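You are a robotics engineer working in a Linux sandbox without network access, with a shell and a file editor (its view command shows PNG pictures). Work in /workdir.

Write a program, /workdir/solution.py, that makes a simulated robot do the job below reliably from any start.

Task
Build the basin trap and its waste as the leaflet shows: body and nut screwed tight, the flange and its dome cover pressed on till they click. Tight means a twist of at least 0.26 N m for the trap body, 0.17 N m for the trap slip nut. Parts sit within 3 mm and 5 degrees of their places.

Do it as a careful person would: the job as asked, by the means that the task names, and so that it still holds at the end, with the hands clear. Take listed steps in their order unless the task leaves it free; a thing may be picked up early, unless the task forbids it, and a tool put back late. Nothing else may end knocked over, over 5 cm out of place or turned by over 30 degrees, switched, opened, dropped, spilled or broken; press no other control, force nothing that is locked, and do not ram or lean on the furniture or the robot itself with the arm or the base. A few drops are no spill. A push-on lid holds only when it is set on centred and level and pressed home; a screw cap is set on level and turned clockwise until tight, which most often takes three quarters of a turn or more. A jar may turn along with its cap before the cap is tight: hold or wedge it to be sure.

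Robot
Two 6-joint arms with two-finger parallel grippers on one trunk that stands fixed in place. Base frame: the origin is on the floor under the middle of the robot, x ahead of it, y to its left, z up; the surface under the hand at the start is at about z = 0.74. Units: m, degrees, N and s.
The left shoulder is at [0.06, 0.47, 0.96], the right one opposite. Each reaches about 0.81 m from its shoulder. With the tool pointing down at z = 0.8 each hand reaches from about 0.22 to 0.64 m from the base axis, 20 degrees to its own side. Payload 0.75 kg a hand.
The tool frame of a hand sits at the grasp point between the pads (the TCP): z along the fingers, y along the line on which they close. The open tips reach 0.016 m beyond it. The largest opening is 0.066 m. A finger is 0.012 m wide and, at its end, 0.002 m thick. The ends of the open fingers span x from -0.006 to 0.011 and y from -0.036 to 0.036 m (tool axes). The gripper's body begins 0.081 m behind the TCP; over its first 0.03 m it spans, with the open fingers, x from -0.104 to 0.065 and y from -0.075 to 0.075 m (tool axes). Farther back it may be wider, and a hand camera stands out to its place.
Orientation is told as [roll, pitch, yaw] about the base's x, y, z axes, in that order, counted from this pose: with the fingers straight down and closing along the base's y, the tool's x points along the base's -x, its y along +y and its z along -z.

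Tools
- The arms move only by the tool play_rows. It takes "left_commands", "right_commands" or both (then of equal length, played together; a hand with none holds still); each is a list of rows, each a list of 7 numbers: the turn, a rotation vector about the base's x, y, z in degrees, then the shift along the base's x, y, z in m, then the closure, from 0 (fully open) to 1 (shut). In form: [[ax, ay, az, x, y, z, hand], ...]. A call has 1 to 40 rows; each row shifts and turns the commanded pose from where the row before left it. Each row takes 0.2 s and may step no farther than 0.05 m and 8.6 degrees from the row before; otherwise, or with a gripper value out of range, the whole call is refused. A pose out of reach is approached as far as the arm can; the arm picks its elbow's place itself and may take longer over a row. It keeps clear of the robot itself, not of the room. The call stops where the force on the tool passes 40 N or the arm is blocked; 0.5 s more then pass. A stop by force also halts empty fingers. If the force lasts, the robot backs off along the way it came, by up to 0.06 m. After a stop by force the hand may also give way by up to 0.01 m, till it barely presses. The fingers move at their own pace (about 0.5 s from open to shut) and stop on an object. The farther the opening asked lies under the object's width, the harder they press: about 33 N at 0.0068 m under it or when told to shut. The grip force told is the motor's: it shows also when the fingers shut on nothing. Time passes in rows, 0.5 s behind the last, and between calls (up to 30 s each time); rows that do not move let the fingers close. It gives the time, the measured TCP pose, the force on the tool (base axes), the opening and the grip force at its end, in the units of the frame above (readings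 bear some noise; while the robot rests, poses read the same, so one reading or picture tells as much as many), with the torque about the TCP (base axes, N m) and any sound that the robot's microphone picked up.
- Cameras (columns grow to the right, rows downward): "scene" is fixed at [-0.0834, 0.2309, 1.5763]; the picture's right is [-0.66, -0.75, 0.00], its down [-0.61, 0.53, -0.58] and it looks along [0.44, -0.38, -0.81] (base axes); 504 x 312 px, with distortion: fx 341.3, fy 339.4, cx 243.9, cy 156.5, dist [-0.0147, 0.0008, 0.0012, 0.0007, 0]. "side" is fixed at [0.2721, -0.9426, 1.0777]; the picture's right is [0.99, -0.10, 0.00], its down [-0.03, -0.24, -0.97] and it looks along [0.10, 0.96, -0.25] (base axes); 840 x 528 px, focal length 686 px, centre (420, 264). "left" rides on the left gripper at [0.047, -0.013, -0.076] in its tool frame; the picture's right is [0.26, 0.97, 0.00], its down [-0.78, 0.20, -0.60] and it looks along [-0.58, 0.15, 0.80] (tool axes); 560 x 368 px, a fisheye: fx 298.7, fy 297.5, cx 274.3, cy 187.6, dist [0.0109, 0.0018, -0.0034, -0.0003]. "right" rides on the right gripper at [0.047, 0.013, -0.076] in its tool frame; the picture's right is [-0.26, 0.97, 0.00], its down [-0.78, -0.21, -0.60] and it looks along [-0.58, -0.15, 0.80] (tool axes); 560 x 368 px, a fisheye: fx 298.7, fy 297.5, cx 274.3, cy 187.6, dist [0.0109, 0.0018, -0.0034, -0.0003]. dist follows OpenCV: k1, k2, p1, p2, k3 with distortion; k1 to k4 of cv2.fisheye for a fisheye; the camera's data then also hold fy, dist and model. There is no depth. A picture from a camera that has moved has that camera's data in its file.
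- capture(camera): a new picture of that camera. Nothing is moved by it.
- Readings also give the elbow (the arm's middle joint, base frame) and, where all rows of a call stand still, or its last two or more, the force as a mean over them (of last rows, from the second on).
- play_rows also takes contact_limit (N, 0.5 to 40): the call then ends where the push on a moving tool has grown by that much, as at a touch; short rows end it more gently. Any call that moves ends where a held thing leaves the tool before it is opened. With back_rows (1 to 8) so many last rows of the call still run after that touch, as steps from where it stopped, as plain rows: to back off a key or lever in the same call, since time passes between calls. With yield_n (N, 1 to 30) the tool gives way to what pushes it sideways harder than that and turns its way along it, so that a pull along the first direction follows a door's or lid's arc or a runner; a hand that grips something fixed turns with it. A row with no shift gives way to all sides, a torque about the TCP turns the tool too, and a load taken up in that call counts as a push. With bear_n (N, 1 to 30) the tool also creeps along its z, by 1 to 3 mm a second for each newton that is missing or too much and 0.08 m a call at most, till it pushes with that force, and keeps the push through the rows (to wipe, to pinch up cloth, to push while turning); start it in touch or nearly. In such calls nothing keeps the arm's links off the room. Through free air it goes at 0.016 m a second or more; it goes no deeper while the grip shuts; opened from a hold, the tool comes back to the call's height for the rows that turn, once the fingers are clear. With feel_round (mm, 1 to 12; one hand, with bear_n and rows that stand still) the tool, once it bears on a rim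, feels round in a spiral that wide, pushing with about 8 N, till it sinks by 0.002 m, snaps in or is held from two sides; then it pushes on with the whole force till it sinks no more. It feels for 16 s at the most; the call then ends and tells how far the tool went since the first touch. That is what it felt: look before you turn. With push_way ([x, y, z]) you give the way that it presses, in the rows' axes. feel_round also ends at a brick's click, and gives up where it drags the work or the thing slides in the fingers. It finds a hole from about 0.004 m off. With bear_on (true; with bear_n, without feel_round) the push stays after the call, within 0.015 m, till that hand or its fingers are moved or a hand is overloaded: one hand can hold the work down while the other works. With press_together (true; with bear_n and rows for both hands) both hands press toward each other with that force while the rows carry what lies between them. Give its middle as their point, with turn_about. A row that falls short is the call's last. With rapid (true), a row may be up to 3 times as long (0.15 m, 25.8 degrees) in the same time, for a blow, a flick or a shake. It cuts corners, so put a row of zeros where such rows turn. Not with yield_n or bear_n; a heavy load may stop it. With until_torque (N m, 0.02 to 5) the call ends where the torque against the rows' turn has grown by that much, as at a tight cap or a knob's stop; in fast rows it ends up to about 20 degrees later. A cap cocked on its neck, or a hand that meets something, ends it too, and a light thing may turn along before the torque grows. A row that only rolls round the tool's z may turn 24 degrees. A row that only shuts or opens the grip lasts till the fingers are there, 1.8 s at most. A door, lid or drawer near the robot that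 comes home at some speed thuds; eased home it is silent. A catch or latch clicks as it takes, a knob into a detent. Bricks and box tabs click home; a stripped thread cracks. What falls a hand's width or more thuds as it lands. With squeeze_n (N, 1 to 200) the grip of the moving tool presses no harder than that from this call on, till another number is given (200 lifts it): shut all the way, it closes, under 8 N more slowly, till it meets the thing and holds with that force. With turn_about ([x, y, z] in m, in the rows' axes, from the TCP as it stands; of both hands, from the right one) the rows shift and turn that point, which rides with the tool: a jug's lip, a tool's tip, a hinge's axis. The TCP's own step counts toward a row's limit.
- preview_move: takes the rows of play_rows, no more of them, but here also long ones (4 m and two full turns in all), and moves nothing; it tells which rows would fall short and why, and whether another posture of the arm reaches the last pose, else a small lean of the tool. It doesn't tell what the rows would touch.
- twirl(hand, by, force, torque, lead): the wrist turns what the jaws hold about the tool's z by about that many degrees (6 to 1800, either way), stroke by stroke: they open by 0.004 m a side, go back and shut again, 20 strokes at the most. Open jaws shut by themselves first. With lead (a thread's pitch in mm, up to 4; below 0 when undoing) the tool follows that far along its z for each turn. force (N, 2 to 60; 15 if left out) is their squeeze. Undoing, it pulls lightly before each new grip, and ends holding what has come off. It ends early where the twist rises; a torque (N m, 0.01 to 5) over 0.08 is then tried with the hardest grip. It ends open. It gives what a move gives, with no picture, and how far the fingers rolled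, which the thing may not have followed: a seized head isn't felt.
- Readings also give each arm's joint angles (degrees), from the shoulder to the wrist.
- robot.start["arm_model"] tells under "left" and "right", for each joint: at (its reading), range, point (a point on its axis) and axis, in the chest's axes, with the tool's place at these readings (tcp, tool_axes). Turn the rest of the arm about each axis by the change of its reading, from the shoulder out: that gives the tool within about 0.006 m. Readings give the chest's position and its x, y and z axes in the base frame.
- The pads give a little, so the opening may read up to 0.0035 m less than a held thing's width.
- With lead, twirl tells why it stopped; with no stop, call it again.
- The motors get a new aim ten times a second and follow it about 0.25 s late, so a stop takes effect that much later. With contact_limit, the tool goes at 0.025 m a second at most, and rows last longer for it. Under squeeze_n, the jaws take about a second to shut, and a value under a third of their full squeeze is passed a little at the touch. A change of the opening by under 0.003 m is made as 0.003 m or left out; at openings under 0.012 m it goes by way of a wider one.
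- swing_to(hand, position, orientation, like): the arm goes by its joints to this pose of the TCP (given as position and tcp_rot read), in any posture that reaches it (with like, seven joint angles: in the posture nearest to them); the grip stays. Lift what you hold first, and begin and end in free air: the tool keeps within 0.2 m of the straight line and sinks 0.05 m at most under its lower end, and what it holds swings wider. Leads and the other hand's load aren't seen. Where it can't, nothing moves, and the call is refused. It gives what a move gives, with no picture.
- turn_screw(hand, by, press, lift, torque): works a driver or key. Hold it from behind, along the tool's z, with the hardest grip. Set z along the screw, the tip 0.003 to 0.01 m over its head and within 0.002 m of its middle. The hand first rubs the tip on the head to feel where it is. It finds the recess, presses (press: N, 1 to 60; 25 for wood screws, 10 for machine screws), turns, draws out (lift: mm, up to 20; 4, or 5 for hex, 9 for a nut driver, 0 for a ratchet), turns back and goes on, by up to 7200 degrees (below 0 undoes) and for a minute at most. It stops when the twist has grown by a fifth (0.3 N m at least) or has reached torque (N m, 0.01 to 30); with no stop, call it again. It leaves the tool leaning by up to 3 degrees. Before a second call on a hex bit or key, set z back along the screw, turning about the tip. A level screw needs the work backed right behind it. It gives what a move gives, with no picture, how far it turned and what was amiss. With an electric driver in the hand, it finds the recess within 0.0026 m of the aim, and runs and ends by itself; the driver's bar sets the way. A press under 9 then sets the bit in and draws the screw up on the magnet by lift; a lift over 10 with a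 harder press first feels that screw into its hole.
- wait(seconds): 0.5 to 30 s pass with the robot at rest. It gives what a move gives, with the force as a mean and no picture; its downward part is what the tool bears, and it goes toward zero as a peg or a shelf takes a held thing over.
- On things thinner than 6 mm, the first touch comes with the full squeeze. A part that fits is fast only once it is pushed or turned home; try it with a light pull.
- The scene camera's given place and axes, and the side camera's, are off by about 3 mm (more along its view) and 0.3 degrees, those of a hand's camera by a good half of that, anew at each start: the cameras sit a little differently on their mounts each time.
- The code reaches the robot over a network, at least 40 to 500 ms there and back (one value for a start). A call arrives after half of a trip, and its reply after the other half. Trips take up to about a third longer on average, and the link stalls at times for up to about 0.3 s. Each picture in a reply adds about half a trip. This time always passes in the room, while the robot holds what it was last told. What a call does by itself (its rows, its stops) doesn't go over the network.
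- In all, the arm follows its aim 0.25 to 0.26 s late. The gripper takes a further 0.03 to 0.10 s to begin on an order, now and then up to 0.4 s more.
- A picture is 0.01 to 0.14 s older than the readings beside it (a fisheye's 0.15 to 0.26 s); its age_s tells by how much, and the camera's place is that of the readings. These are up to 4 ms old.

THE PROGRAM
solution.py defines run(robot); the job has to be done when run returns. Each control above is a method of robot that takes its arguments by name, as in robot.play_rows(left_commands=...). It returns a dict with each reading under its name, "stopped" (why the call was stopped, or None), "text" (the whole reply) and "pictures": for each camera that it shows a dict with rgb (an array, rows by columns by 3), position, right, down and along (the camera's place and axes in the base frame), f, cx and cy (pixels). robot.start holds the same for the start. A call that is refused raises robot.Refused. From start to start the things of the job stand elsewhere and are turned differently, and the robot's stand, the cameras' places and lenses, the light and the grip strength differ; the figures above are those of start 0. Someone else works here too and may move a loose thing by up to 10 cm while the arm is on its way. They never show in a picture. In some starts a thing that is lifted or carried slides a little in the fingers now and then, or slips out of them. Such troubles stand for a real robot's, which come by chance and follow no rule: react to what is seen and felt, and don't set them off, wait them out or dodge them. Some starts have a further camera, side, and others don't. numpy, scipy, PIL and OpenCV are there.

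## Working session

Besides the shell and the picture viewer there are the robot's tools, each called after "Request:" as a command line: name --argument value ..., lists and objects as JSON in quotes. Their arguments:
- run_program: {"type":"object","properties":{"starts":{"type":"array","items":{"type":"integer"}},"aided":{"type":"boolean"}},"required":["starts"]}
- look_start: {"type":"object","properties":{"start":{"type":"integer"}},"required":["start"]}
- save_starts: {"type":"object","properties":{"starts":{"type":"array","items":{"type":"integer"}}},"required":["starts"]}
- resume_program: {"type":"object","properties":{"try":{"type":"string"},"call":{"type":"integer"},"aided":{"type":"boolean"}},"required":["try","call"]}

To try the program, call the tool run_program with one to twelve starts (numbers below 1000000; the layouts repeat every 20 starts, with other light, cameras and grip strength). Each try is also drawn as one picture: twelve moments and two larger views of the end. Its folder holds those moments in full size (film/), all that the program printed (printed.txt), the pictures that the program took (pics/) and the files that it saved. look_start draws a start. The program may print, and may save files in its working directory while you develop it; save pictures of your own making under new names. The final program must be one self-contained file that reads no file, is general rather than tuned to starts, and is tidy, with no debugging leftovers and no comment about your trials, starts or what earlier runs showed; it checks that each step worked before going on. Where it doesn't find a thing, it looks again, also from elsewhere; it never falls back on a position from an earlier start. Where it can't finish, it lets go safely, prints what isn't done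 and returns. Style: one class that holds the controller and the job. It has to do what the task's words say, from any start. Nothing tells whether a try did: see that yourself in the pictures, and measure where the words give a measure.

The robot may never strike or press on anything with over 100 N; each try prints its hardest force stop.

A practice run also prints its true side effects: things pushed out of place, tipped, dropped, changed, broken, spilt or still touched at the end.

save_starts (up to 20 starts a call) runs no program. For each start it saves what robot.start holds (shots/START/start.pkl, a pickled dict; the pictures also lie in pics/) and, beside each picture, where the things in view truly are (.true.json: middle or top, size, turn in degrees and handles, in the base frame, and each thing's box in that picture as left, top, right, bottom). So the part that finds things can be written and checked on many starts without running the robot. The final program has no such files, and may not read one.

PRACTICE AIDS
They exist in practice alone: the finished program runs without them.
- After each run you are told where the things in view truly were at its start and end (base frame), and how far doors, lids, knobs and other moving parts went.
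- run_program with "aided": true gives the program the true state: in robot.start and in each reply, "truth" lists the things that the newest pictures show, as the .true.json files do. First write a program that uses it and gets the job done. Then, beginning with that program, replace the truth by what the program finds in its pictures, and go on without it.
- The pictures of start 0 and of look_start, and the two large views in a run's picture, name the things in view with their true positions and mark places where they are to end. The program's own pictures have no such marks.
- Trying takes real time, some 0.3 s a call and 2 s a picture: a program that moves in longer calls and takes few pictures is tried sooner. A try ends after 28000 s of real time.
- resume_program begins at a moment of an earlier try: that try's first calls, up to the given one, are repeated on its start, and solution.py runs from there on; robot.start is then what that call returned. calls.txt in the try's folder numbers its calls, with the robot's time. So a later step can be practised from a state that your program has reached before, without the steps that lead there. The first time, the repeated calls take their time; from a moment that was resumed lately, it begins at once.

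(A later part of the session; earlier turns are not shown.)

```bash
cd /workdir && cat src/f_finding.py src/g_recipes.py
```

```text
# ------------------------------------------------------------------ finding things on the table

GREY, BLACK, RED, BLUE, YELLOW, WOOD, CHROME = range(7)
HUES = {"seal": BLACK, "washer": RED, "ring": BLUE, "basket": YELLOW, "flange": CHROME, "dome": CHROME}
# How far a part's axis is tipped when it lies on its side.
LYING = {"bowl": 90, "body": 94, "pipe": 90, "nut": 90, "flange": 78, "basket": 100}
COMPACT = ("flange", "dome", "basket")
CELL = 0.004
FIELD = np.stack(np.meshgrid(np.arange(-0.28, 0.34, CELL), np.arange(-0.54, 0.54, CELL),
                             np.arange(0.002, 0.116, CELL), indexing="ij"), -1)


def tints(image):
    """Red and blue against green, and brightness, all as logarithms."""
    red, green, blue = np.moveaxis(np.log(image + 8), -1, 0)
    return np.stack([red - green, blue - green, green], -1)


def white_balance(shots):
    """What tints a camera gives to a middle grey, judged by the board and the table."""
    spots = FIELD[::3, ::3, 0]
    colours = np.vstack([sample(shot.image, project(shot, spots)) for shot in shots])
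    out = np.vstack([beyond_board(spots)] * len(shots))
    teal = np.median(tints(colours[is_teal(colours) & (out < 0)]), 0)
    wood = np.median(tints(colours[is_wood(colours) & (out > 0.01) & (out < 0.12)]), 0)
    return (teal + wood) / 2 + [0.11, 0.12, 0]


def hues_of(shot):
    """How much each pixel looks like each hue, from 0 to 1."""
    red, blue, light = np.moveaxis(tints(shot.image) - shot.balance, -1, 0)

    def above(value, limit, width):
        return np.clip(0.5 + (value - limit) / width, 0, 1)

    plain = above(red, -0.2, 0.1) * above(-red, -0.3, 0.1)
    pale = plain * above(blue, -0.17, 0.08) * above(-blue, -0.2, 0.1)
    black = above(-light, 0.55, 0.4) * above(-abs(red), -0.3, 0.1)
    busy = cv2.GaussianBlur(abs(light - cv2.GaussianBlur(light, (0, 0), 3)), (0, 0), 2)
    chrome = above(busy, 0.045, 0.06) * above(red, -0.2, 0.15) * (1 - black)
    return np.stack([pale, black, above(red - abs(blue), 0.3, 0.3), above(blue, 0.2, 0.15), above(-blue, 0.7, 0.3),
                     plain * above(-blue, 0.17, 0.08), chrome], -1).astype(np.float32)


def hues_at(points, shots):
    """The mean hues that the shots show at a table of points."""
    sums = np.zeros((*points.shape[:2], CHROME + 2), np.float32)
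    for shot in shots:
        hues = np.dstack([hues_of(shot), np.ones_like(shot.free)]) * shot.free[..., None]
        for first in range(0, len(points), 20):
            sums[first:first + 20] += sample(hues, project(shot, points[first:first + 20]))
    return sums[..., :-1] / (sums[..., -1:] + 0.3)


def find_leaflet(shots):
    """Pose of the middle of the leaflet's foot: paper lies inside its outline, wood before and beside it."""
    slope = np.array([0.5, 0, 0.866])
    rims = [(Y * y, slope, -X) for y in np.linspace(-0.2, 0.2, 9)]
    rims += [(side * 0.21 * Y + slope * up, -side * Y, side * Y) for side in (-1, 1) for up in (0.01, 0.03, 0.06)]
    paper, bare = (np.array([rim[0] + TABLE * Z + reach * rim[way] for rim in rims for reach in (0.005, 0.02)])
                   for way in (1, 2))
    rng, best = np.random.default_rng(0), np.array([0.22, 0, 0])
    for scale in (1, 0.3, 0.1):
        tries = best + scale * rng.uniform(-1, 1, (1000, 3)) * [0.07, 0.25, 14]
        poses = [pose([x, y, 0], turn(Z * yaw)) for x, y, yaw in tries]
        grey = hues_at(np.array([carry(place, np.vstack([paper, bare])) for place in poses]), shots)[..., GREY]
        choice = np.argmax(grey[:, :len(paper)].mean(1) - grey[:, len(paper):].mean(1))
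        best = tries[choice]
    return poses[choice]


def rested(part, rotation):
    """The pose in which a part so turned rests on the level zero, with its middle over the origin."""
    middle = rotation[:, 2] * part.height / 2
    return pose([-middle[0], -middle[1], -(part.skin @ rotation[2]).min()], rotation)


def stances(part):
    """The poses in which a part may stand, lean on the board's edge or lie."""
    spouted = len(part.pieces) > 1
    yaws = [turn(Z * yaw) for yaw in range(0, 360, 15)]
    rotations = (yaws if spouted else yaws[:1]) + [turn(X * 180)] * (part.name in ("bowl", "nut", "flange"))
    if part.name in LYING:
        tips = [LYING[part.name], -LYING[part.name]][:1 + spouted]
        rotations += [yaw @ turn(X * tip) for tip in tips for yaw in yaws]
    if part.name in COMPACT:
        rotations += [yaw @ turn(X * 16) for yaw in yaws[::3]]
    poses = [rested(part, rotation) for rotation in rotations]
    return poses + [shifted(poses[0], Z * RAILS)] * int(part.height < 0.01)


def hull_of(shots, leaflet):
    """The hues that all shots agree on in each cell over the table, and where a thing may lie."""
    points = FIELD + Z * floor_under(FIELD)[..., None]
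    hull = hues_at(points.reshape(len(points), -1, 3), shots).reshape(*points.shape[:3], -1)**2
    ground = points[:, :, 0]
    top = (hull[:, :, 0, WOOD] > 0.4) | (beyond_board(ground) < 0.02)
    labels = cv2.connectedComponents(cv2.erode(top.astype(np.uint8), np.ones((3, 3))))[1]
    table = labels == np.median(labels[beyond_board(ground) < 0])
    outline = cv2.convexHull(cv2.findNonZero(table.astype(np.uint8)))
    table = cv2.erode(cv2.fillConvexPoly(np.zeros(table.shape, np.uint8), outline, 1), np.ones((9, 9))) > 0
    views = sum(sample(shot.free, project(shot, ground)) * (np.linalg.norm(ground - shot.camera[:3, 3], axis=-1) < 0.6)
                for shot in shots)
    return hull, table & (views > 1) & (off_leaflet(ground.reshape(-1, 3), leaflet).reshape(table.shape) > 0.01)


def filling(part):
    """Points in a part's walls, and points a little outside it, in its own frame."""
    cloud = np.random.default_rng(0).uniform(part.skin.min(0) - 0.01, part.skin.max(0) + 0.01, (6000, 3))
    depth = distance_to(cloud, [new_part(part.name, shape=part.pieces)])
    return cloud[solid(cloud, part)][:120], cloud[(depth > 0.004) & (depth < 0.009)][:120]


def guess_by_shape(part, filled, vacant):
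    """The likeliest poses of a part: its hue fills it there, and ends round it."""
    cells = np.argwhere(vacant & (cv2.dilate(filled[..., 1:8].max(-1), np.ones((7, 7))) > 0.25))
    strides, values, poses = np.array([filled[0].size, filled.shape[2], 1]), filled.ravel(), stances(part)
    scores, fillings = np.zeros((len(poses), len(cells))), filling(part)
    for row, place in zip(scores, poses):
        for points, weight in zip(fillings, (1, -0.6)):
            steps = np.rint((carry(place, points) - FIELD[0, 0, 0] * Z) / CELL).astype(int)
            steps = steps[(steps[:, 2] >= 0) & (steps[:, 2] < filled.shape[2])]
            row += weight * values.take((cells @ strides[:2])[:, None] + steps @ strides, mode="clip").mean(1)
    found, marks = [], np.array([place[:3, :3] @ [0.5 * (len(part.pieces) > 1), 0, 1] for place in poses])
    spots = FIELD[cells[:, 0], cells[:, 1], 0] * [1, 1, 0]
    while len(found) < 18 and scores.max(initial=0) > 0.06:
        row, cell = np.unravel_index(scores.argmax(), scores.shape)
        found.append(shifted(poses[row], spots[cell] + Z * floor_under(spots[cell])))
        near = np.linalg.norm(spots - spots[cell], axis=1) < (0.035 if part.height > 0.01 else 0.01)
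        scores[np.ix_(np.linalg.norm(marks - marks[row], axis=1) < 0.6, near)] = -1
        scores[abs(marks[:, 2] - marks[row, 2]) < 0.5] -= 0.05 * near
    return found


def guess_by_spot(part, filled, vacant):
    """Every stance of a part at each of the spots where its hue is thickest."""
    layer = filled[..., 1:int(part.height / CELL)].mean(-1)
    blur = 0.65 * part.pieces[0].tubes[0, 1] / CELL
    heap = cv2.GaussianBlur(layer, (0, 0), blur) - cv2.GaussianBlur(layer, (0, 0), 2.5 * blur)
    peaks = vacant & (heap == cv2.dilate(heap, np.ones((7, 7))))
    peaks &= heap > 0.3 * heap[peaks].max(initial=0.01)
    spots = FIELD[:, :, 0][peaks][np.argsort(-heap[peaks])[:4]] * [1, 1, 0]
    return [shifted(place, spot + Z * floor_under(spot)) for spot in spots for place in stances(part)]


def sliding(part, shift, twist):
    """Freedom to slide about on the table and to turn there."""
    round_and_upright = len(part.pieces) == 1 and abs(part.pose[2, 2]) > 0.999
    return play_of(part, [shift, shift, 0], [0, 0, 0 if round_and_upright else twist])


def tumbling(part, shift, tip):
    """Freedom to shift and to tip any way."""
    return play_of(part, [shift] * 3, [tip, tip, tip * (len(part.pieces) > 1)], part.pose[:3, :3])


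def rests(part):
    """How a nearly upright part may rest where it is: level on the board, the rails or the table,
    or leaning over the board's edge."""
    middle, radius = middle_of(part) * [1, 1, 0], part.pieces[0].tubes[0, 1]
    out, outward = slopes(beyond_board, middle, [MM] * 3)
    out, level = out - BOARD_RIM, turn_onto(part.pose[:3, 2], Z) @ part.pose[:3, :3]
    foot_out = out - part.height / 8
    lean = np.degrees(np.arcsin(-TABLE / (radius + np.clip(foot_out, 0, radius))))
    options = [(out < 0.004, level, 0), (out < 0 and part.height < 0.01, level, RAILS), (out > radius - 0.006, level, TABLE),
               (-0.006 < foot_out < radius + 0.006, turn(np.cross(Z, outward) * lean) @ level, TABLE)]
    return [shifted(rested(part, rotation), middle + Z * height) for possible, rotation, height in options if possible]


def come_to_rest(part, shots, others):
    """Fit a loose part freely, then as it may rest there, which is likelier; return the best fit's worth."""
    seek(part, shots, others, tumbling(part, 2, 8), 12)
    polish([(part, tumbling(part, 2, 5))], shots, others)
    upright = angle(part.pose[:3, 2], Z) < 45
    trials = [(agreement(part, shots, others) - upright * (0.12 if part.name == "dome" else 0.05), part.pose)]
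    for part.pose in rests(part) * upright:
        seek(part, shots, others, sliding(part, 6, 3), 14)
        polish([(part, play_of(part, [2, 2, 0.5], [0, 0, 3 * (part.name == "body")]))], shots, others)
        trials.append((agreement(part, shots, others), part.pose))
    worth, part.pose = max(trials, key=lambda trial: trial[0])
    return worth


def nearest_shots(shots, point, count=6):
    """The nearest of the shots that have a point in view."""
    showing = [shot for shot in shots if sample(shot.free, project(shot, point[None, None])).any()]
    return sorted(showing, key=lambda shot: np.linalg.norm(shot.camera[:3, 3] - point))[:count]


def agreement(part, shots, others):
    """How much better the part's edges lie on seen edges than they would by chance."""
    return seek(part, shots, others, sliding(part, 0.01, 0.01), 8)


def find_spout(body, shots, others):
    """Turn the upright body to where its spout is seen best."""
    start, trials = body.pose, []
    for yaw in range(0, 360, 15):
        body.pose = start @ pose(rotation=turn(Z * yaw))
        trials.append((seek(body, shots, others, play_of(body, [1, 1, 3], [0, 0, 9]), 14) + 0.01 * (yaw == 0), body.pose))
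    body.pose = pose(start[:3, 3], max(trials, key=lambda trial: trial[0])[1][:3, :3])


def is_seen(part, shots, others):
    """Whether the shots show a part's edges, and its colour if it has one, where it is thought to be."""
    hue, shares = HUES.get(part.name, CHROME), []
    points = carry(part.pose, filling(part)[0])
    for shot in shots * (hue != CHROME):
        pixels = project(shot, points[None])
        shown = (sample(shot.free, pixels)[0] > 0) & ~hidden(points, shot.camera[:3, 3], others)
        shares.extend(sample(hues_of(shot), pixels)[0, shown, hue])
    return agreement(part, shots, others) > 0.05 and (len(shares) < 10 or np.mean(shares) > 0.25)


def find_part(part, shots, hull, vacant, others):
    """Fit a part from its likeliest poses, and return the results as (worth, pose), best first."""
    filled, trials, results = hull[..., HUES.get(part.name, GREY)], [], []
    for part.pose in (guess_by_spot if part.name in COMPACT else guess_by_shape)(part, filled, vacant):
        near = nearest_shots(shots, middle_of(part))
        trials.append((seek(part, near, others, sliding(part, 10, 14), 16), part.pose, near))
    for _, part.pose, near in sorted(trials, key=lambda trial: -trial[0])[:7]:
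        seek(part, near, others, tumbling(part, 4, 14), 12)
        worth, inside = come_to_rest(part, near, others), carry(part.pose, filling(part)[0])
        cells = np.rint((inside - FIELD[0, 0, 0] - np.outer(floor_under(inside), Z)) / CELL).astype(int)
        hue = filled[tuple(np.clip(cells, 0, np.array(filled.shape) - 1).T)].mean()
        overlap = np.mean(distance_to(inside, others) < -2 * MM)
        results.append((worth + 0.1 * hue + 0.02 * part.pose[2, 2] - 0.5 * overlap, part.pose))
    return sorted(results, key=lambda result: -result[0])


# ------------------------------------------------------------------ how each part is handled

def recipe(onto, squeeze, slant, *millimetres):
    names = ("grip", "depth", "width", "meets", "freed", "seat")
    return SimpleNamespace(onto=onto, squeeze=squeeze, slant=slant, **dict(zip(names, np.array(millimetres) * MM)))


# In the leaflet's order: the part that it goes onto, the squeeze (N), the most that the hand may
# slant against its axis; in mm the height of the grip on it, how far the tips reach past that and
# its width there; then the height of its foot where it meets the stack, is let go and is home.
RECIPES = {
    "bowl": recipe(None, 200, 40, 28, 8, 56.4, 0, 0, 0),
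    "seal": recipe("bowl", 15, 10, 2, 2.5, 3.9, 51, 51.5, 36),
    "body": recipe("bowl", 200, 0, 76, 6, 40.6, 50, 48.5, 40),
    "pipe": recipe("body", 25, 30, 92, 6, 32, 122, 67, 66),
    "washer": recipe("pipe", 15, 20, 5, 2, 3.8, 171, 168, 122),
    "ring": recipe("pipe", 12, 20, 1.5, 3, 40.6, 171, 160, 129),
    "nut": recipe("pipe", 200, 20, 14, 6, 51, 150, 142, 112),
    "flange": recipe("pipe", 25, 20, 44.5, 7.5, 58.4, 171, 157, 155),
    "basket": recipe("flange", 15, 30, 31, 5, 11.6, 201, 180, 177),
    "dome": recipe("basket", 20, 20, 4.5, 3.5, 51.8, 215, 208.5, 207),
}
# The soft rings are pinched by their wall, at this radius, so that they stay round.
WALL = {"seal": 26.6 * MM, "washer": 18.1 * MM}
# The twist (N m) at which a thread is tight, and the threads' pitch.
TIGHT, PITCH = {"body": 0.26, "nut": 0.17}, 3 * MM
CLICKING = ("flange", "dome")
# The opening with which the fingertips push a part home.
PUSH_GAP = {"seal": 51.5 * MM, "pipe": 27.5 * MM, "washer": 34.5 * MM, "ring": 34.5 * MM,
            "flange": 44 * MM, "basket": 0.0, "dome": 0.0}
FULL_GAP, TIP, PAD_MIDDLE = 66 * MM, 16 * MM, 3.5 * MM


def slanted(around, slant):
    """Axes of a tool that comes down a part's axis, slanted about the line on which it closes."""
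    return turn(Z * around) @ turn(Y * slant) @ FINGERS_DOWN


def grasp(name, around, slant=0, side=0):
    """The tool's pose in a part's frame. A threaded part is held on the axis of the wrist."""
    how, axes = RECIPES[name], slanted(around, slant)
    held_at = [0 if name in TIGHT else PAD_MIDDLE, side * WALL.get(name, 0), TIP - how.depth]
    return pose(Z * how.grip - axes @ held_at, axes)


def opening_for(name):
    return min(RECIPES[name].width + (9 if name in WALL else 16) * MM, FULL_GAP)


def grips(arm, part):
    """Whether the fingers stand as far apart as they do on this part; they and their pads give."""
    width = RECIPES[part.name].width
    return 0.88 * width - 2.5 * MM < arm.gap < width + (1 if part.name in WALL else 3) * MM


def wrist_room(arm):
    """How much farther the wrist can turn clockwise."""
    return 160 - MIRROR[arm.name] * arm.q[5]


def backed(tool, distance):
    return shifted(tool, -tool[:3, 2] * distance)


def off_floor(tool):
    """The tool's pose, raised by a little if its fingertips would reach into what lies flat under a thin part."""
    tips = carry(tool, FINGER[0, [[1, 3, 0], [2, 3, 0]]])
    return shifted(tool, Z * np.clip(np.max(floor_under(tips) - tips[:, 2]), 0, 0.003))


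def all_round(point, rotation=np.eye(3)):
    """A pose at a point, turned every way about the vertical."""
    return [pose(point, turn(Z * yaw) @ rotation) for yaw in range(0, 360, 15)]
```

```bash
cd /workdir && cat src/m_motion.py src/n_planning.py
```

```text
# ------------------------------------------------------------------ the controller

HOME = np.array([10.0, -15, 90, 0, 90, 0])
# Where the right hand goes to look over the table: x, y and z in the robot's frame, lean and roll.
SURVEY = [(0.25, -0.04, 0.95, -15, -50), (0.24, -0.24, 1.01, 20, -70), (0.23, -0.40, 0.98, 10, 60),
          (0.34, -0.37, 0.97, 10, 70), (0.38, -0.41, 0.96, 30, 100), (0.47, -0.36, 1.02, 30, 160)]
# The spots of the table that it then looks at, each from a bearing against that of its arm.
OVERVIEW = [(-0.09, -0.1, 0), (0.07, -0.1, 20), (0.08, -0.3, -40), (-0.03, -0.33, 50), (-0.1, -0.3, -70)]
FIXTURES = [("nest", 0.025, 0), ("stub", 0.095, -0.135), ("peg", 0.09, 0.15), ("long rails", -0.075, 0.13),
            ("short rails", -0.01, 0.225), ("short rails", -0.09, 0.225)]


class Setback(Exception):
    """A step did not go as planned."""


class TrapBuilder:
    """Drives both arms, keeps track of the parts and puts them together."""

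    def __init__(self, robot):
        self.robot = robot
        self.arms = [SimpleNamespace(name=hand, held=None, grip=0.0, adrift=False) for hand in HANDS]
        self.fixtures = [new_part(name, pose([x, y, 0])) for name, x, y in FIXTURES]
        self.parts, self.stack, self.done, self.clicked = {}, [], [], set()
        self.leaflet = self.site = self.step = self.offered = self.lifter = None
        self.unknown_height = 0.0
        self.chance = np.random.default_rng(0)
        self.read(robot.start)
        for arm in self.arms:
            arm.aim = arm.q
            arm.errors, arm.knowledge = -0.748 * np.eye(18)[8], np.diag(ERROR_SPREAD**-2.0)
            arm.slack = np.array([[0, -1.2, -0.4, 0, 0.1, 0], [0.13, 1.05, 0.45, 0.12, 0.25, 0.15]]).T
            arm.doubt = np.eye(2) * (0.3 * arm.slack[:, 1, None, None])**2
            start = robot.start["pictures"][arm.name]
            camera = pose(start["position"], np.column_stack([start[key] for key in ("right", "down", "along")]))
            arm.mount = inverse(forward(arm.name, arm.q)) @ camera

    # -------------------------------------------------------------- readings and rows

    def listen(self, reply):
        if "heard: snap" in reply["text"] and self.step in CLICKING:
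            self.clicked.add(self.step)
        return reply

    def read(self, reply):
        self.reply = self.listen(reply)
        for arm in self.arms:
            axes = Rotation.from_euler("xyz", reply[arm.name + "_tcp_rot"], degrees=True).as_matrix()
            arm.q = sharpened(arm.name, np.delete(reply[arm.name + "_joint angles"], 2),
                              pose(reply[arm.name + "_position"], axes @ FINGERS_DOWN))
            arm.gap = reply[arm.name + "_finger_gap"]
            if arm.held:
                arm.held.pose = self.tool(arm) @ arm.hold

    def tool(self, arm, q=None):
        """Where the tool truly is, or would be at other readings."""
        return true_tool(arm.name, arm.errors, arm.q if q is None else q)

    def joints(self, arm, tool, near=None):
        """The readings at which the tool truly has this pose; None if there are none."""
        q = backward(arm.name, inverse(base_pose(arm.name, arm.errors)) @ tool, arm.q if near is None else near)
        return q - arm.errors[:6] if q is not None and allowed(q - arm.errors[:6]) else None

    def play(self, arm, aims, **options):
        """Send the motors through these joint angles, in rows of allowed length."""
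        rows = []
        for aim in aims:
            step = step_between(forward(arm.name, arm.aim), forward(arm.name, aim))
            count = int(max(np.linalg.norm(step[:3]) / 0.045, np.linalg.norm(step[3:]) / 8.4)) + 1
            rows += [[*(np.roll(step, 3) / count).tolist(), float(arm.grip)]] * count
            arm.aim = aim
        for first in range(0, len(rows), 40):
            self.read(self.robot.play_rows(**{arm.name + "_commands": rows[first:first + 40]}, **options))
            if self.reply["stopped"] or "out of reach" in self.reply["text"]:
                for each in self.arms:
                    if each is arm or each.name + " hand" in str(self.reply["stopped"]):
                        each.aim, each.adrift = each.q, True
                raise Setback("the arm was stopped: " + str(self.reply["stopped"] or "out of reach"))

    def swing(self, arm, q):
        """Go by the joints to q. This also makes the motors' aim known exactly."""
        arm.aim, arm.adrift = q + arm.slack[:, 0] * leverage(arm.name, q), False
        tool = forward(arm.name, arm.aim)
        angles = Rotation.from_matrix(tool[:3, :3] @ FINGERS_DOWN).as_euler("xyz", degrees=True)
        self.read(self.robot.swing_to(hand=arm.name, position=tool[:3, 3].tolist(), orientation=angles.tolist(),
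                                      like=np.insert(arm.aim, 2, 0).tolist()))

    def steer(self, arm, path, free=True, push=np.zeros(3)):
        """Lead the joints along a path, aiming ahead by what sag and friction hold back."""
        start = arm.q
        ways = np.clip(np.diff([start, *path], axis=0) / 0.03, -1, 1)
        levers, drag = [leverage(arm.name, q) for q in (start, *path)], arm.slack[:, 1]
        rests = [start, *path] + arm.slack[:, 0] * levers + strain_for(arm.name, start, push)
        aims = rests + drag * np.vstack([ways[0], ways])
        self.play(arm, [*aims, aims[-1], aims[-1], rests[-1]])
        arm.doubt[:, 0, 0] += (drag * np.abs(path[-1] - start)[1:].max() / 50)**2 + (drag / 40)**2
        for joint in np.flatnonzero(free & (np.abs(ways[-1]) == 1)):
            blend, doubt = np.array([levers[-1][joint], ways[-1, joint]]), arm.doubt[joint]
            gain = doubt @ blend / (blend @ doubt @ blend + 0.13**2)
            arm.slack[joint] += gain * np.clip(path[-1][joint] - arm.q[joint], -0.7, 0.7)
            doubt -= np.outer(gain, blend @ doubt)

    def between(self, arm, start, end, pace=1.0):
        """Joint angles from start to end, a row apart."""
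        travel = np.abs(end - start) @ np.linalg.norm(jacobian(arm.name, start)[:3], axis=0)
        count = int(max(travel / 0.05, np.linalg.norm(end - start) / 8) / pace) + 1
        return list(np.linspace(start, end, count + 1)[1:])

    def line(self, arm, start, goal, stride=0.02):
        """Joint angles that take the tool in a straight line to a pose; None if it can't."""
        tool, path = self.tool(arm, start), [start]
        step = step_between(tool, goal)
        count = int(max(np.linalg.norm(step[:3]) / stride, np.linalg.norm(step[3:]) / 8)) + 1
        for share in np.linspace(0, 1, count + 1)[1:]:
            path.append(self.joints(arm, nudged(tool, share * step), path[-1]))
            if path[-1] is None or np.abs(path[-1] - path[-2]).max() > 30 or path[-1][4] * path[-2][4] < 0:
                return None
        return path[1:]

    def go(self, arm, goal, stride=0.01, **options):
        """Take the tool in a straight line to a pose."""
        path = self.line(arm, arm.q, goal, stride)
        if path is None:
            raise Setback("the %s hand cannot go straight on" % arm.name)
        self.steer(arm, path, **options)

    def settle(self, arm, goal, within=0.5 * MM, tries=5):
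        """Correct the tool's pose till it is that close to the goal; return how close it has come."""
        for tries_left in range(tries, -1, -1):
            miss = np.linalg.norm(step_between(self.tool(arm), goal) * [1, 1, 0.5, MM, MM, MM])
            if miss < within or not tries_left:
                break
            self.go(arm, goal, 5 * MM)
        return miss

    def dip(self, arm, point, target, depth):
        """Take a point of the tool down through a target, and on by a depth. Every joint that moves
        lands a little off, so the wrist is trimmed first, and then the shoulder moves alone."""
        for tries_left in range(10, -1, -1):
            at, slope = slopes(lambda q: carry(self.tool(arm, q), point), arm.q, [0.01] * 6)
            change = np.zeros(6)
            change[[1, 3, 4]] = np.linalg.lstsq(slope[:, [1, 3, 4]], target - at, rcond=0.05)[0]
            off = abs(change) * np.linalg.norm(slope, axis=0) * [0, 0, 0, 1, 1, 0] > (0.4 - 0.02 * tries_left) * MM
            if not off.any() or not tries_left:
                break
            self.steer(arm, [arm.q + change * off])
        dip = np.eye(6)[1] * (target[2] - depth - at[2]) / slope[2, 1]
        self.steer(arm, [arm.q + dip / 2, arm.q + dip], free=False)

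    def lower(self, arm, goal, most, until=lambda: False):
        """Go down to a pose, pushing harder (N) where it does not give, up to the most."""
        push, stride, left = 0, 3 * MM, self.tool(arm)[2, 3] - goal[2, 3]
        while left > 0.6 * MM and push <= most and not until():
            try:
                self.go(arm, shifted(goal, Z * max(left - stride, 0)), 1.5 * MM, free=False, push=-Z * push)
            except Setback:
                if "force" in str(self.reply["stopped"]):
                    return
                raise
            before, left = left, self.tool(arm)[2, 3] - goal[2, 3]
            if before - left < 0.35 * min(stride, before):
                push, stride = push + 3, 3 * MM
            elif not push:
                stride = min(stride + 2 * MM, 7 * MM, max(left / 2, 3 * MM))

    def ease(self, arm):
        """Stop pushing, and stay in place."""
        self.play(arm, [arm.q + arm.slack[:, 0] * leverage(arm.name, arm.q)] * 2)

    def set_grip(self, arm, gap, squeeze=200):
        arm.grip = float(np.clip(1 - gap / FULL_GAP, 0, 1))
        self.play(arm, [arm.aim], squeeze_n=squeeze)

    # -------------------------------------------------------------- looking

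    def snap(self, arm):
        picture = self.listen(self.robot.capture(camera=arm.name))["pictures"][arm.name]
        lens = SimpleNamespace(focus=np.array([picture["f"], picture["fy"]]), dist=picture["dist"],
                               centre=np.array([picture["cx"], picture["cy"]]))
        shot = SimpleNamespace(hand=arm.name, q=arm.q, gap=arm.gap, lens=lens, tool=self.tool(arm),
                               camera=true_camera(arm, arm.errors, arm.q),
                               image=cv2.GaussianBlur(picture["rgb"].astype(np.float32), (0, 0), 0.7))
        shot.outline = board_outline(shot)
        return shot

    def look(self, arm):
        """A shot from where the hand is. What it shows of the board keeps the arm calibrated."""
        shot, other = self.snap(arm), self.other(arm)
        calibrate(arm, [shot], [2, 1, 0.5, 0.5])
        shot.tool, shot.camera, shot.balance = self.tool(arm), true_camera(arm, arm.errors, arm.q), arm.balance
        close = np.linalg.norm(self.tool(other)[:3, 3] - shot.camera[:3, 3]) < 0.35
        prepare(shot, *[self.tool(other), other.gap] * int(close))
        if arm.held:
            arm.held.pose = shot.tool @ arm.hold
        return shot

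    def survey(self):
        """Photograph the table from all round with each hand, and calibrate its arm from that."""
        shots = []
        for arm in self.arms:
            self.swing(arm, HOME)
        for arm in self.arms:
            side, own = MIRROR[arm.name], []
            for x, y, height, lean, roll in SURVEY:
                place = np.array([x, side * y, height - 0.748])
                heading = bearing(place - SHOULDER[arm.name])
                goal = self.joints(arm, pose(place, tool_axes(heading, lean, side * roll)))
                self.steer(arm, self.between(arm, arm.q, goal))
                own.append(self.snap(arm))
            self.steer(arm, self.between(arm, arm.q, HOME))
            shots.append(own)
        middle = board_middle(sum(shots, []))
        for arm, own in zip(self.arms, shots):
            arm.errors[6:9] -= middle
            calibrate(arm, own, [30, 20, 12, 8, 5, 3, 2, 1.2, 0.8, 0.5, 0.5])
            arm.balance = white_balance(own)
            for shot in own:
                shot.balance = arm.balance
                prepare(shot)
        return sum(shots, [])

    # -------------------------------------------------------------- finding the way

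    def other(self, arm):
        return self.arms[arm is self.arms[0]]

    def shoulder(self, arm):
        return carry(base_pose(arm.name, arm.errors), SHOULDER[arm.name])

    def parts_but(self, *but):
        return [part for part in self.parts.values() if not any(part is one for one in but)]

    def cloud(self, arm, q, gap):
        """Points on a hand and its forearm, and the room that each of them needs."""
        tool = self.tool(arm, q)
        elbow = carry(base_pose(arm.name, arm.errors), elbow_at(arm.name, q))
        forearm = np.linspace(elbow, carry(tool, -Z * HAND_LENGTH), 8)
        return np.vstack([hand_points(tool, gap), forearm]), np.r_[HAND_MARGIN, [0.045] * 8]

    def room(self, points, *but):
        """Distance of points from the table and all that lies on it."""
        centre = points.mean(0)
        span = np.linalg.norm(points - centre, axis=1).max() + 0.12
        near = [part for part in self.parts_but(*but) + self.fixtures
                if np.linalg.norm(part.pose[:3, 3] - centre) < span]
        return np.min([points[:, 2] - floor_under(points) - self.unknown_height,
                       off_leaflet(points, self.leaflet), distance_to(points, near)], 0)

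    def margins(self, arm, q, gap, but=(), load=False):
        """The room that each point of a hand, and of its load, has to spare at these joint angles."""
        points, needs = self.cloud(arm, q, gap)
        if load:
            points = np.vstack([points, carry(self.tool(arm, q) @ arm.hold, arm.held.skin)])
            needs = np.r_[needs, np.zeros(len(arm.held.skin))]
        other = self.other(arm)
        theirs, their_needs = self.cloud(other, other.q, other.gap)
        apart, index = cKDTree(theirs).query(points, distance_upper_bound=0.12)
        apart -= np.r_[their_needs, 0][index] + 0.004
        own = off_platform(carry(inverse(base_pose(arm.name, arm.errors)), points))
        return np.min([self.room(points, arm.held, *but), apart, own], 0) - needs

    def clearance(self, arm, q):
        return self.margins(arm, q, arm.gap, load=bool(arm.held)).min()

    def way_up(self, arm, q, rise, back=0.0):
        """Joint angles that raise the tool and back it off, drawing it in as far as the arm's length asks."""
        tool = shifted(backed(self.tool(arm, q), back), Z * rise)
        wrist = carry(tool, -Z * HAND_LENGTH) - self.shoulder(arm)
        excess = np.linalg.norm(wrist[:2]) - np.sqrt(max(0.598**2 - wrist[2]**2, 0))
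        return self.line(arm, q, shifted(tool, -unit(wrist * [1, 1, 0]) * max(excess, 0)), 0.03) if rise + back else []

    def route(self, arm, goal, detours=0):
        """The lowest clear path to joint angles: direct, by way of home or by one of some random
        detours. None if there is none."""
        least = min(self.clearance(arm, arm.q), self.clearance(arm, goal))
        need = min(0.015, 0.7 * least - MM, least - MM) - 0.003 * (detours > 0)
        level = self.tool(arm, goal)[2, 3] - self.tool(arm)[2, 3]
        rises = [(0, 0)] + [(rise + max(level, 0), rise + max(-level, 0)) for rise in (0, 0.04, 0.09, 0.15, 0.22)]
        ends = [(self.way_up(arm, arm.q, first, back), self.way_up(arm, goal, last, back))
                for back in (0, 0.06) for first, last in rises]
        asides = filter(allowed, [end + self.chance.normal(0, 15, 6) for end in [arm.q, goal] * detours])
        for via, (out, into) in product([[], [HOME], *([aside] for aside in asides)], ends):
            if out is None or into is None:
                continue
            stops = [[arm.q, *out][-1], *via, [goal, *into][-1]]
            over = sum((self.between(arm, a, b) for a, b in zip(stops, stops[1:])), [])
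            path = out + over + [goal, *into][::-1][1:]
            if all(self.clearance(arm, q) > need for q in path) and \
                    all(self.clearance(arm, (a + b) / 2) > need for a, b in zip([arm.q, *path], path)):
                return path
        return None

    def travel(self, arm, goal):
        """Go to joint angles round whatever is in the way, swinging by the joints through a straight wrist."""
        if np.abs(goal - arm.q).max() < 1:
            return
        path = self.route(arm, goal) or self.route(arm, goal, 40)
        if path is None:
            raise Setback("found no clear way for the %s hand" % arm.name)
        for bend, stretch in groupby((q for q in path if abs(q[4]) > STRAIGHT_WRIST), lambda q: np.sign(q[4])):
            stretch = list(stretch)
            if bend != np.sign(arm.q[4]):
                self.swing(arm, stretch[0])
            self.steer(arm, stretch)

    def strain(self, q):
        """How awkward a posture is: near a straight elbow or wrist, or a joint's limit."""
        spare = np.minimum(q - JOINT_LOW, JOINT_HIGH - q).min()
        wrist = max(30 - abs(q[4]), 0) + 10 * (q[4] < 0) + (abs(q[3]) + abs(q[5])) / 40
        return max(50 - q[2], 0) + max(12 - spare, 0) + wrist

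    def easiest(self, arm, options, gap, rise=0.0, but=(), wound=False):
        """Of some (cost, tool pose), the one that is least awkward and least crowded, with room
        to back off and to rise; None if none is clear. Wound, the wrist can turn far clockwise."""
        ranked, best = [], None
        for cost, tool in options:
            q = self.joints(arm, tool, HOME)
            near = q is not None and [q, *(self.joints(arm, there, q) for there in
                                           (backed(tool, 0.03), shifted(tool, Z * rise)))]
            if near and all(at is not None for at in near):
                cost += max(map(self.strain, near)) + wound * (MIRROR[arm.name] * q[5] + 160) / 4
                ranked.append(SimpleNamespace(cost=cost, arm=arm, tool=tool, near=near))
        for option in sorted(ranked, key=lambda option: option.cost):
            if best and best.cost < option.cost + 0.5 * best.crowding:
                break
            margins = np.concatenate([self.margins(arm, q, gap, but) for q in option.near[:2]])
            option.crowding = 300 * np.linalg.norm(np.maximum(0.008 - margins, 0))
            option.cost += option.crowding + 3000 * max(0.002 - margins.min(), 0)
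            if margins.min() > -MM and (best is None or option.cost < best.cost):
                best = option
        return best

    def viewpoint(self, arm, target, distance, lean, heading, either_way=False):
        """Joint angles from which a hand sees a point, as nearly as may be from that far, at that
        lean and along that heading; None if it can't see the point at all."""
        options, own = [], bearing(target - self.shoulder(arm))
        sight = arm.mount[:3, :3] @ unit(np.array([0, -0.27, 1]))
        for swing, tip, scale in product(range(-90, 91, 15), (-15, 0, 15, 30, 45, 60), (1, 1.2, 1.5, 1.9)):
            axes = tool_axes(own + swing, tip)
            q = self.joints(arm, pose(target - axes @ (arm.mount[:3, 3] + sight * distance * scale), axes), HOME)
            if q is not None:
                askew = abs(wrap(2 * (own + swing - heading)) / 2 if either_way else wrap(own + swing - heading))
                options.append((40 * scale + abs(tip - lean) / 2 + askew / 3 + self.strain(q) / 4, q))
        others = [part for part in self.parts.values() if distance_to(target[None], [part])[0] > 0.02]
        for _, q in sorted(options, key=lambda option: option[0])[:120]:
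            eye = true_camera(arm, arm.errors, q)[:3, 3]
            if not hidden(target[None], eye, others)[0] and self.clearance(arm, q) > 0.018 and self.route(arm, q):
                return q
        return None

    def park(self, arm):
        self.travel(arm, HOME)
        if arm.adrift:
            self.swing(arm, HOME)

    def park_both(self):
        """Send both hands home, first the one that has a clear way."""
        for arm in sorted(self.arms, key=lambda arm: self.route(arm, HOME) is None):
            self.park(arm)
```

```bash
cd /workdir && cat src/p_handling.py
```

```text
    # -------------------------------------------------------------- taking and putting

    def plan(self, part, places, most_slant, rise, wound=False):
        """The easiest way to take a part and bring it to one of some (cost, pose); None if there is none."""
        plans, name = [], part.name
        gap, but = opening_for(name), [part] * (name in WALL)
        for arm, slant, side in product(self.arms, range(-most_slant, most_slant + 1, 10),
                                        (-1, 1) if name in WALL else (0,)):
            tools = [off_floor(part.pose @ grasp(name, around, slant, side)) for around in range(0, 360, 15)]
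            take = self.easiest(arm, [(25 * abs(tool[2, 1]), tool) for tool in tools if tool[2, 2] < -0.2],
                                gap, 0.02, but)
            if take:
                take.grasp = inverse(part.pose) @ take.tool
                put = self.easiest(arm, [(cost, off_floor(place @ take.grasp)) for cost, place in places],
                                   gap, rise, [part, *self.stack * (name in WALL)], wound)
                if put:
                    plans.append((take.cost + put.cost + abs(slant) * (0.6 if name in WALL else 0.2), take))
        return min(plans, key=lambda plan: plan[0])[1] if plans else None

    def pick(self, part, take):
        """Take a part as planned and lift it. Tell whether that was done: the plan may not suit
        the part as it is seen from near."""
        arm, how = take.arm, RECIPES[part.name]
        hovers = [self.joints(arm, backed(take.tool, distance), take.near[0]) for distance in (0.06, 0.045)]
        self.travel(arm, next(q for q in [*hovers, take.near[1]] if q is not None))
        self.set_grip(arm, FULL_GAP)
        shot = self.look(arm)
        if not self.refit(part, [shot], 7):
            raise Setback("the %s is not where it was" % part.name)
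        q = self.joints(arm, part.pose @ take.grasp)
        if q is None or self.margins(arm, q, opening_for(part.name), [part] * (part.name in WALL)).min() < -2 * MM:
            return False
        tips_clear = min(part.height - how.grip + how.depth + 6 * MM + 0.02 * np.hypot(*take.grasp[:2, 2]), 0.03)
        self.settle(arm, backed(part.pose @ take.grasp, tips_clear), MM, 2)
        if not self.refit(part, [self.look(arm), shot][:1 + (part.pose[2, 2] < 0.999)], 3):
            raise Setback("the %s has been moved" % part.name)
        self.set_grip(arm, opening_for(part.name))
        self.settle(arm, part.pose @ take.grasp, 0.7 * MM, 4)
        self.close_on(arm, part)
        arm.held, arm.hold, arm.source = part, inverse(self.tool(arm)) @ part.pose, part.pose
        arm.hold[1, 3] += (inverse(take.grasp) - arm.hold)[1] @ [0, 0, how.grip, 1]
        self.steer(arm, self.way_up(arm, arm.q, 0.025) or [take.near[2]])
        self.check_hold(arm, self.look(arm))
        return True

    def close_on(self, arm, part):
        self.set_grip(arm, 0, RECIPES[part.name].squeeze)
        self.play(arm, [arm.aim] * 3)
        if not grips(arm, part):
            raise Setback("the fingers did not close on the %s as they should" % part.name)

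    def let_go(self, arm, gap, distance=0.03):
        """Open the fingers where they are, and draw them back."""
        self.ease(arm)
        arm.held = None
        self.set_grip(arm, gap)
        self.draw_back(arm, distance)

    def draw_back(self, arm, distance):
        self.steer(arm, self.way_up(arm, arm.q, 0, distance) or self.way_up(arm, arm.q, 0, distance / 2) or [arm.q])

    def bring(self, arm, places, rise, wound=False):
        """Take the held part to that far over the easiest of some (cost, pose); return that pose."""
        part = arm.held
        put = self.easiest(arm, [(cost, off_floor(place @ inverse(arm.hold))) for cost, place in places],
                           opening_for(part.name), rise, self.stack * (part.name in WALL), wound)
        if put is None:
            raise Setback("the %s cannot be brought to its place as it is held" % part.name)
        self.travel(arm, put.near[2])
        return put.tool @ arm.hold

    def tool_for(self, arm, foot, axis=Z):
        """The tool's pose that puts the held part's foot at a point, with its axis along a way."""
        rotation = (self.tool(arm) @ arm.hold)[:3, :3]
        return pose(foot, turn_onto(rotation[:, 2], axis) @ rotation) @ inverse(arm.hold)

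    def set_down(self, arm, places):
        """Put the held part on the board, in the easiest of some (cost, pose)."""
        part, place = arm.held, self.bring(arm, places, 0.02)
        self.check_hold(arm, self.look(arm))
        goal = self.tool_for(arm, place[:3, 3], place[:3, 2])
        self.settle(arm, shifted(goal, Z * 0.006), MM, 2)
        self.lower(arm, shifted(goal, -Z * 1.5 * MM), 3)
        self.let_go(arm, opening_for(part.name))
        self.set_grip(arm, FULL_GAP)
        if not self.refit(part, [self.look(arm)], 4):
            raise Setback("the %s did not stay where it was put" % part.name)

    def board_spots(self, margin):
        spots = FIELD[::3, ::3, 0].reshape(-1, 3) * [1, 1, 0]
        return spots[beyond_board(spots) < -margin]

    def reaches(self, spots):
        """How far spots lie from the nearer shoulder and from the farther, as seen from above."""
        return np.sort([np.linalg.norm((spots - self.shoulder(arm))[:, :2], axis=1) for arm in self.arms], 0)

    def off_platform(self, spots):
        return off_platform(carry(inverse(base_pose(HANDS[0], self.arms[0].errors)), spots))

    def free_spots(self, part, radius):
        """A few empty spots of the board, away from the site and within easy reach, as (cost, spot)."""
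        spots = self.board_spots(min(radius, 0.03) + 0.008)
        others = self.parts_but(part) + self.fixtures
        room = np.min([distance_to(spots + Z * height, others) for height in (0.003, 0.03)], 0) - radius
        costs = 300 * np.maximum(self.reaches(spots)[0] - 0.47, 0) + 500 * np.maximum(0.04 - room, 0)
        costs += 500 * np.maximum(0.07 - self.off_platform(spots), 0)
        costs[(room < 0.01) | (np.linalg.norm(spots - self.site, axis=1) < radius + 0.085)] = np.inf
        chosen = []
        while len(chosen) < 5 and costs.min() < np.inf:
            chosen.append((costs.min(), spots[costs.argmin()]))
            costs[np.linalg.norm(spots - chosen[-1][1], axis=1) < 0.05] = np.inf
        return chosen

    def upright_places(self, part):
        radius = np.linalg.norm(part.skin[:, :2], axis=1).max()
        return [(cost, place) for cost, spot in self.free_spots(part, min(radius, 0.04))
                for place in all_round(spot) if self.room(carry(shifted(place, Z * 0.01), part.skin), part).min() > 0.007]

    def lying_places(self, part):
        """Places for a part to lie with its top toward a shoulder, from where it can be stood up."""
        rotation = part.pose[:3, :3]
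        if abs(rotation[2, 2]) > 0.5:
            rotation = turn(X * LYING.get(part.name, 90))
        places = []
        for cost, spot in self.free_spots(part, part.height / 2):
            homeward = min((self.shoulder(arm) - spot for arm in self.arms), key=np.linalg.norm)
            for swing in range(-90, 91, 15):
                yaw = bearing(homeward) - bearing(rotation[:, 2]) + swing
                place = shifted(rested(part, turn(Z * yaw) @ rotation), spot)
                if self.room(carry(shifted(place, Z * 0.01), part.skin), part).min() > 0.005:
                    places.append((cost + abs(swing) / 3, place))
        return places

    def restage(self, part):
        """Stand a part upright on a free spot or, if no hand can, lay it so that one can next time.
        The pipe may have either end up."""
        self.park_both()
        ends = [part.pose] + [part.pose @ pose(Z * part.height, turn(X * 180))] * (part.name == "pipe")
        for places_for, part.pose in product((self.upright_places, self.lying_places), ends):
            places = places_for(part)
            take = self.plan(part, places, 120, 0.02)
            if take:
                if self.pick(part, take):
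                    self.set_down(take.arm, places)
                return
        raise Setback("no hand can take the %s" % part.name)

    def fetch(self, part, places, rise, wound=False):
        """Take a part so that it can go to one of some places, moving it first if need be; return the arm."""
        for _ in range(6):
            self.park_both()
            take = self.plan(part, places, RECIPES[part.name].slant, rise, wound)
            if take is None:
                self.restage(part)
            elif self.pick(part, take):
                return take.arm
        raise Setback("found no way to take the %s" % part.name)
```

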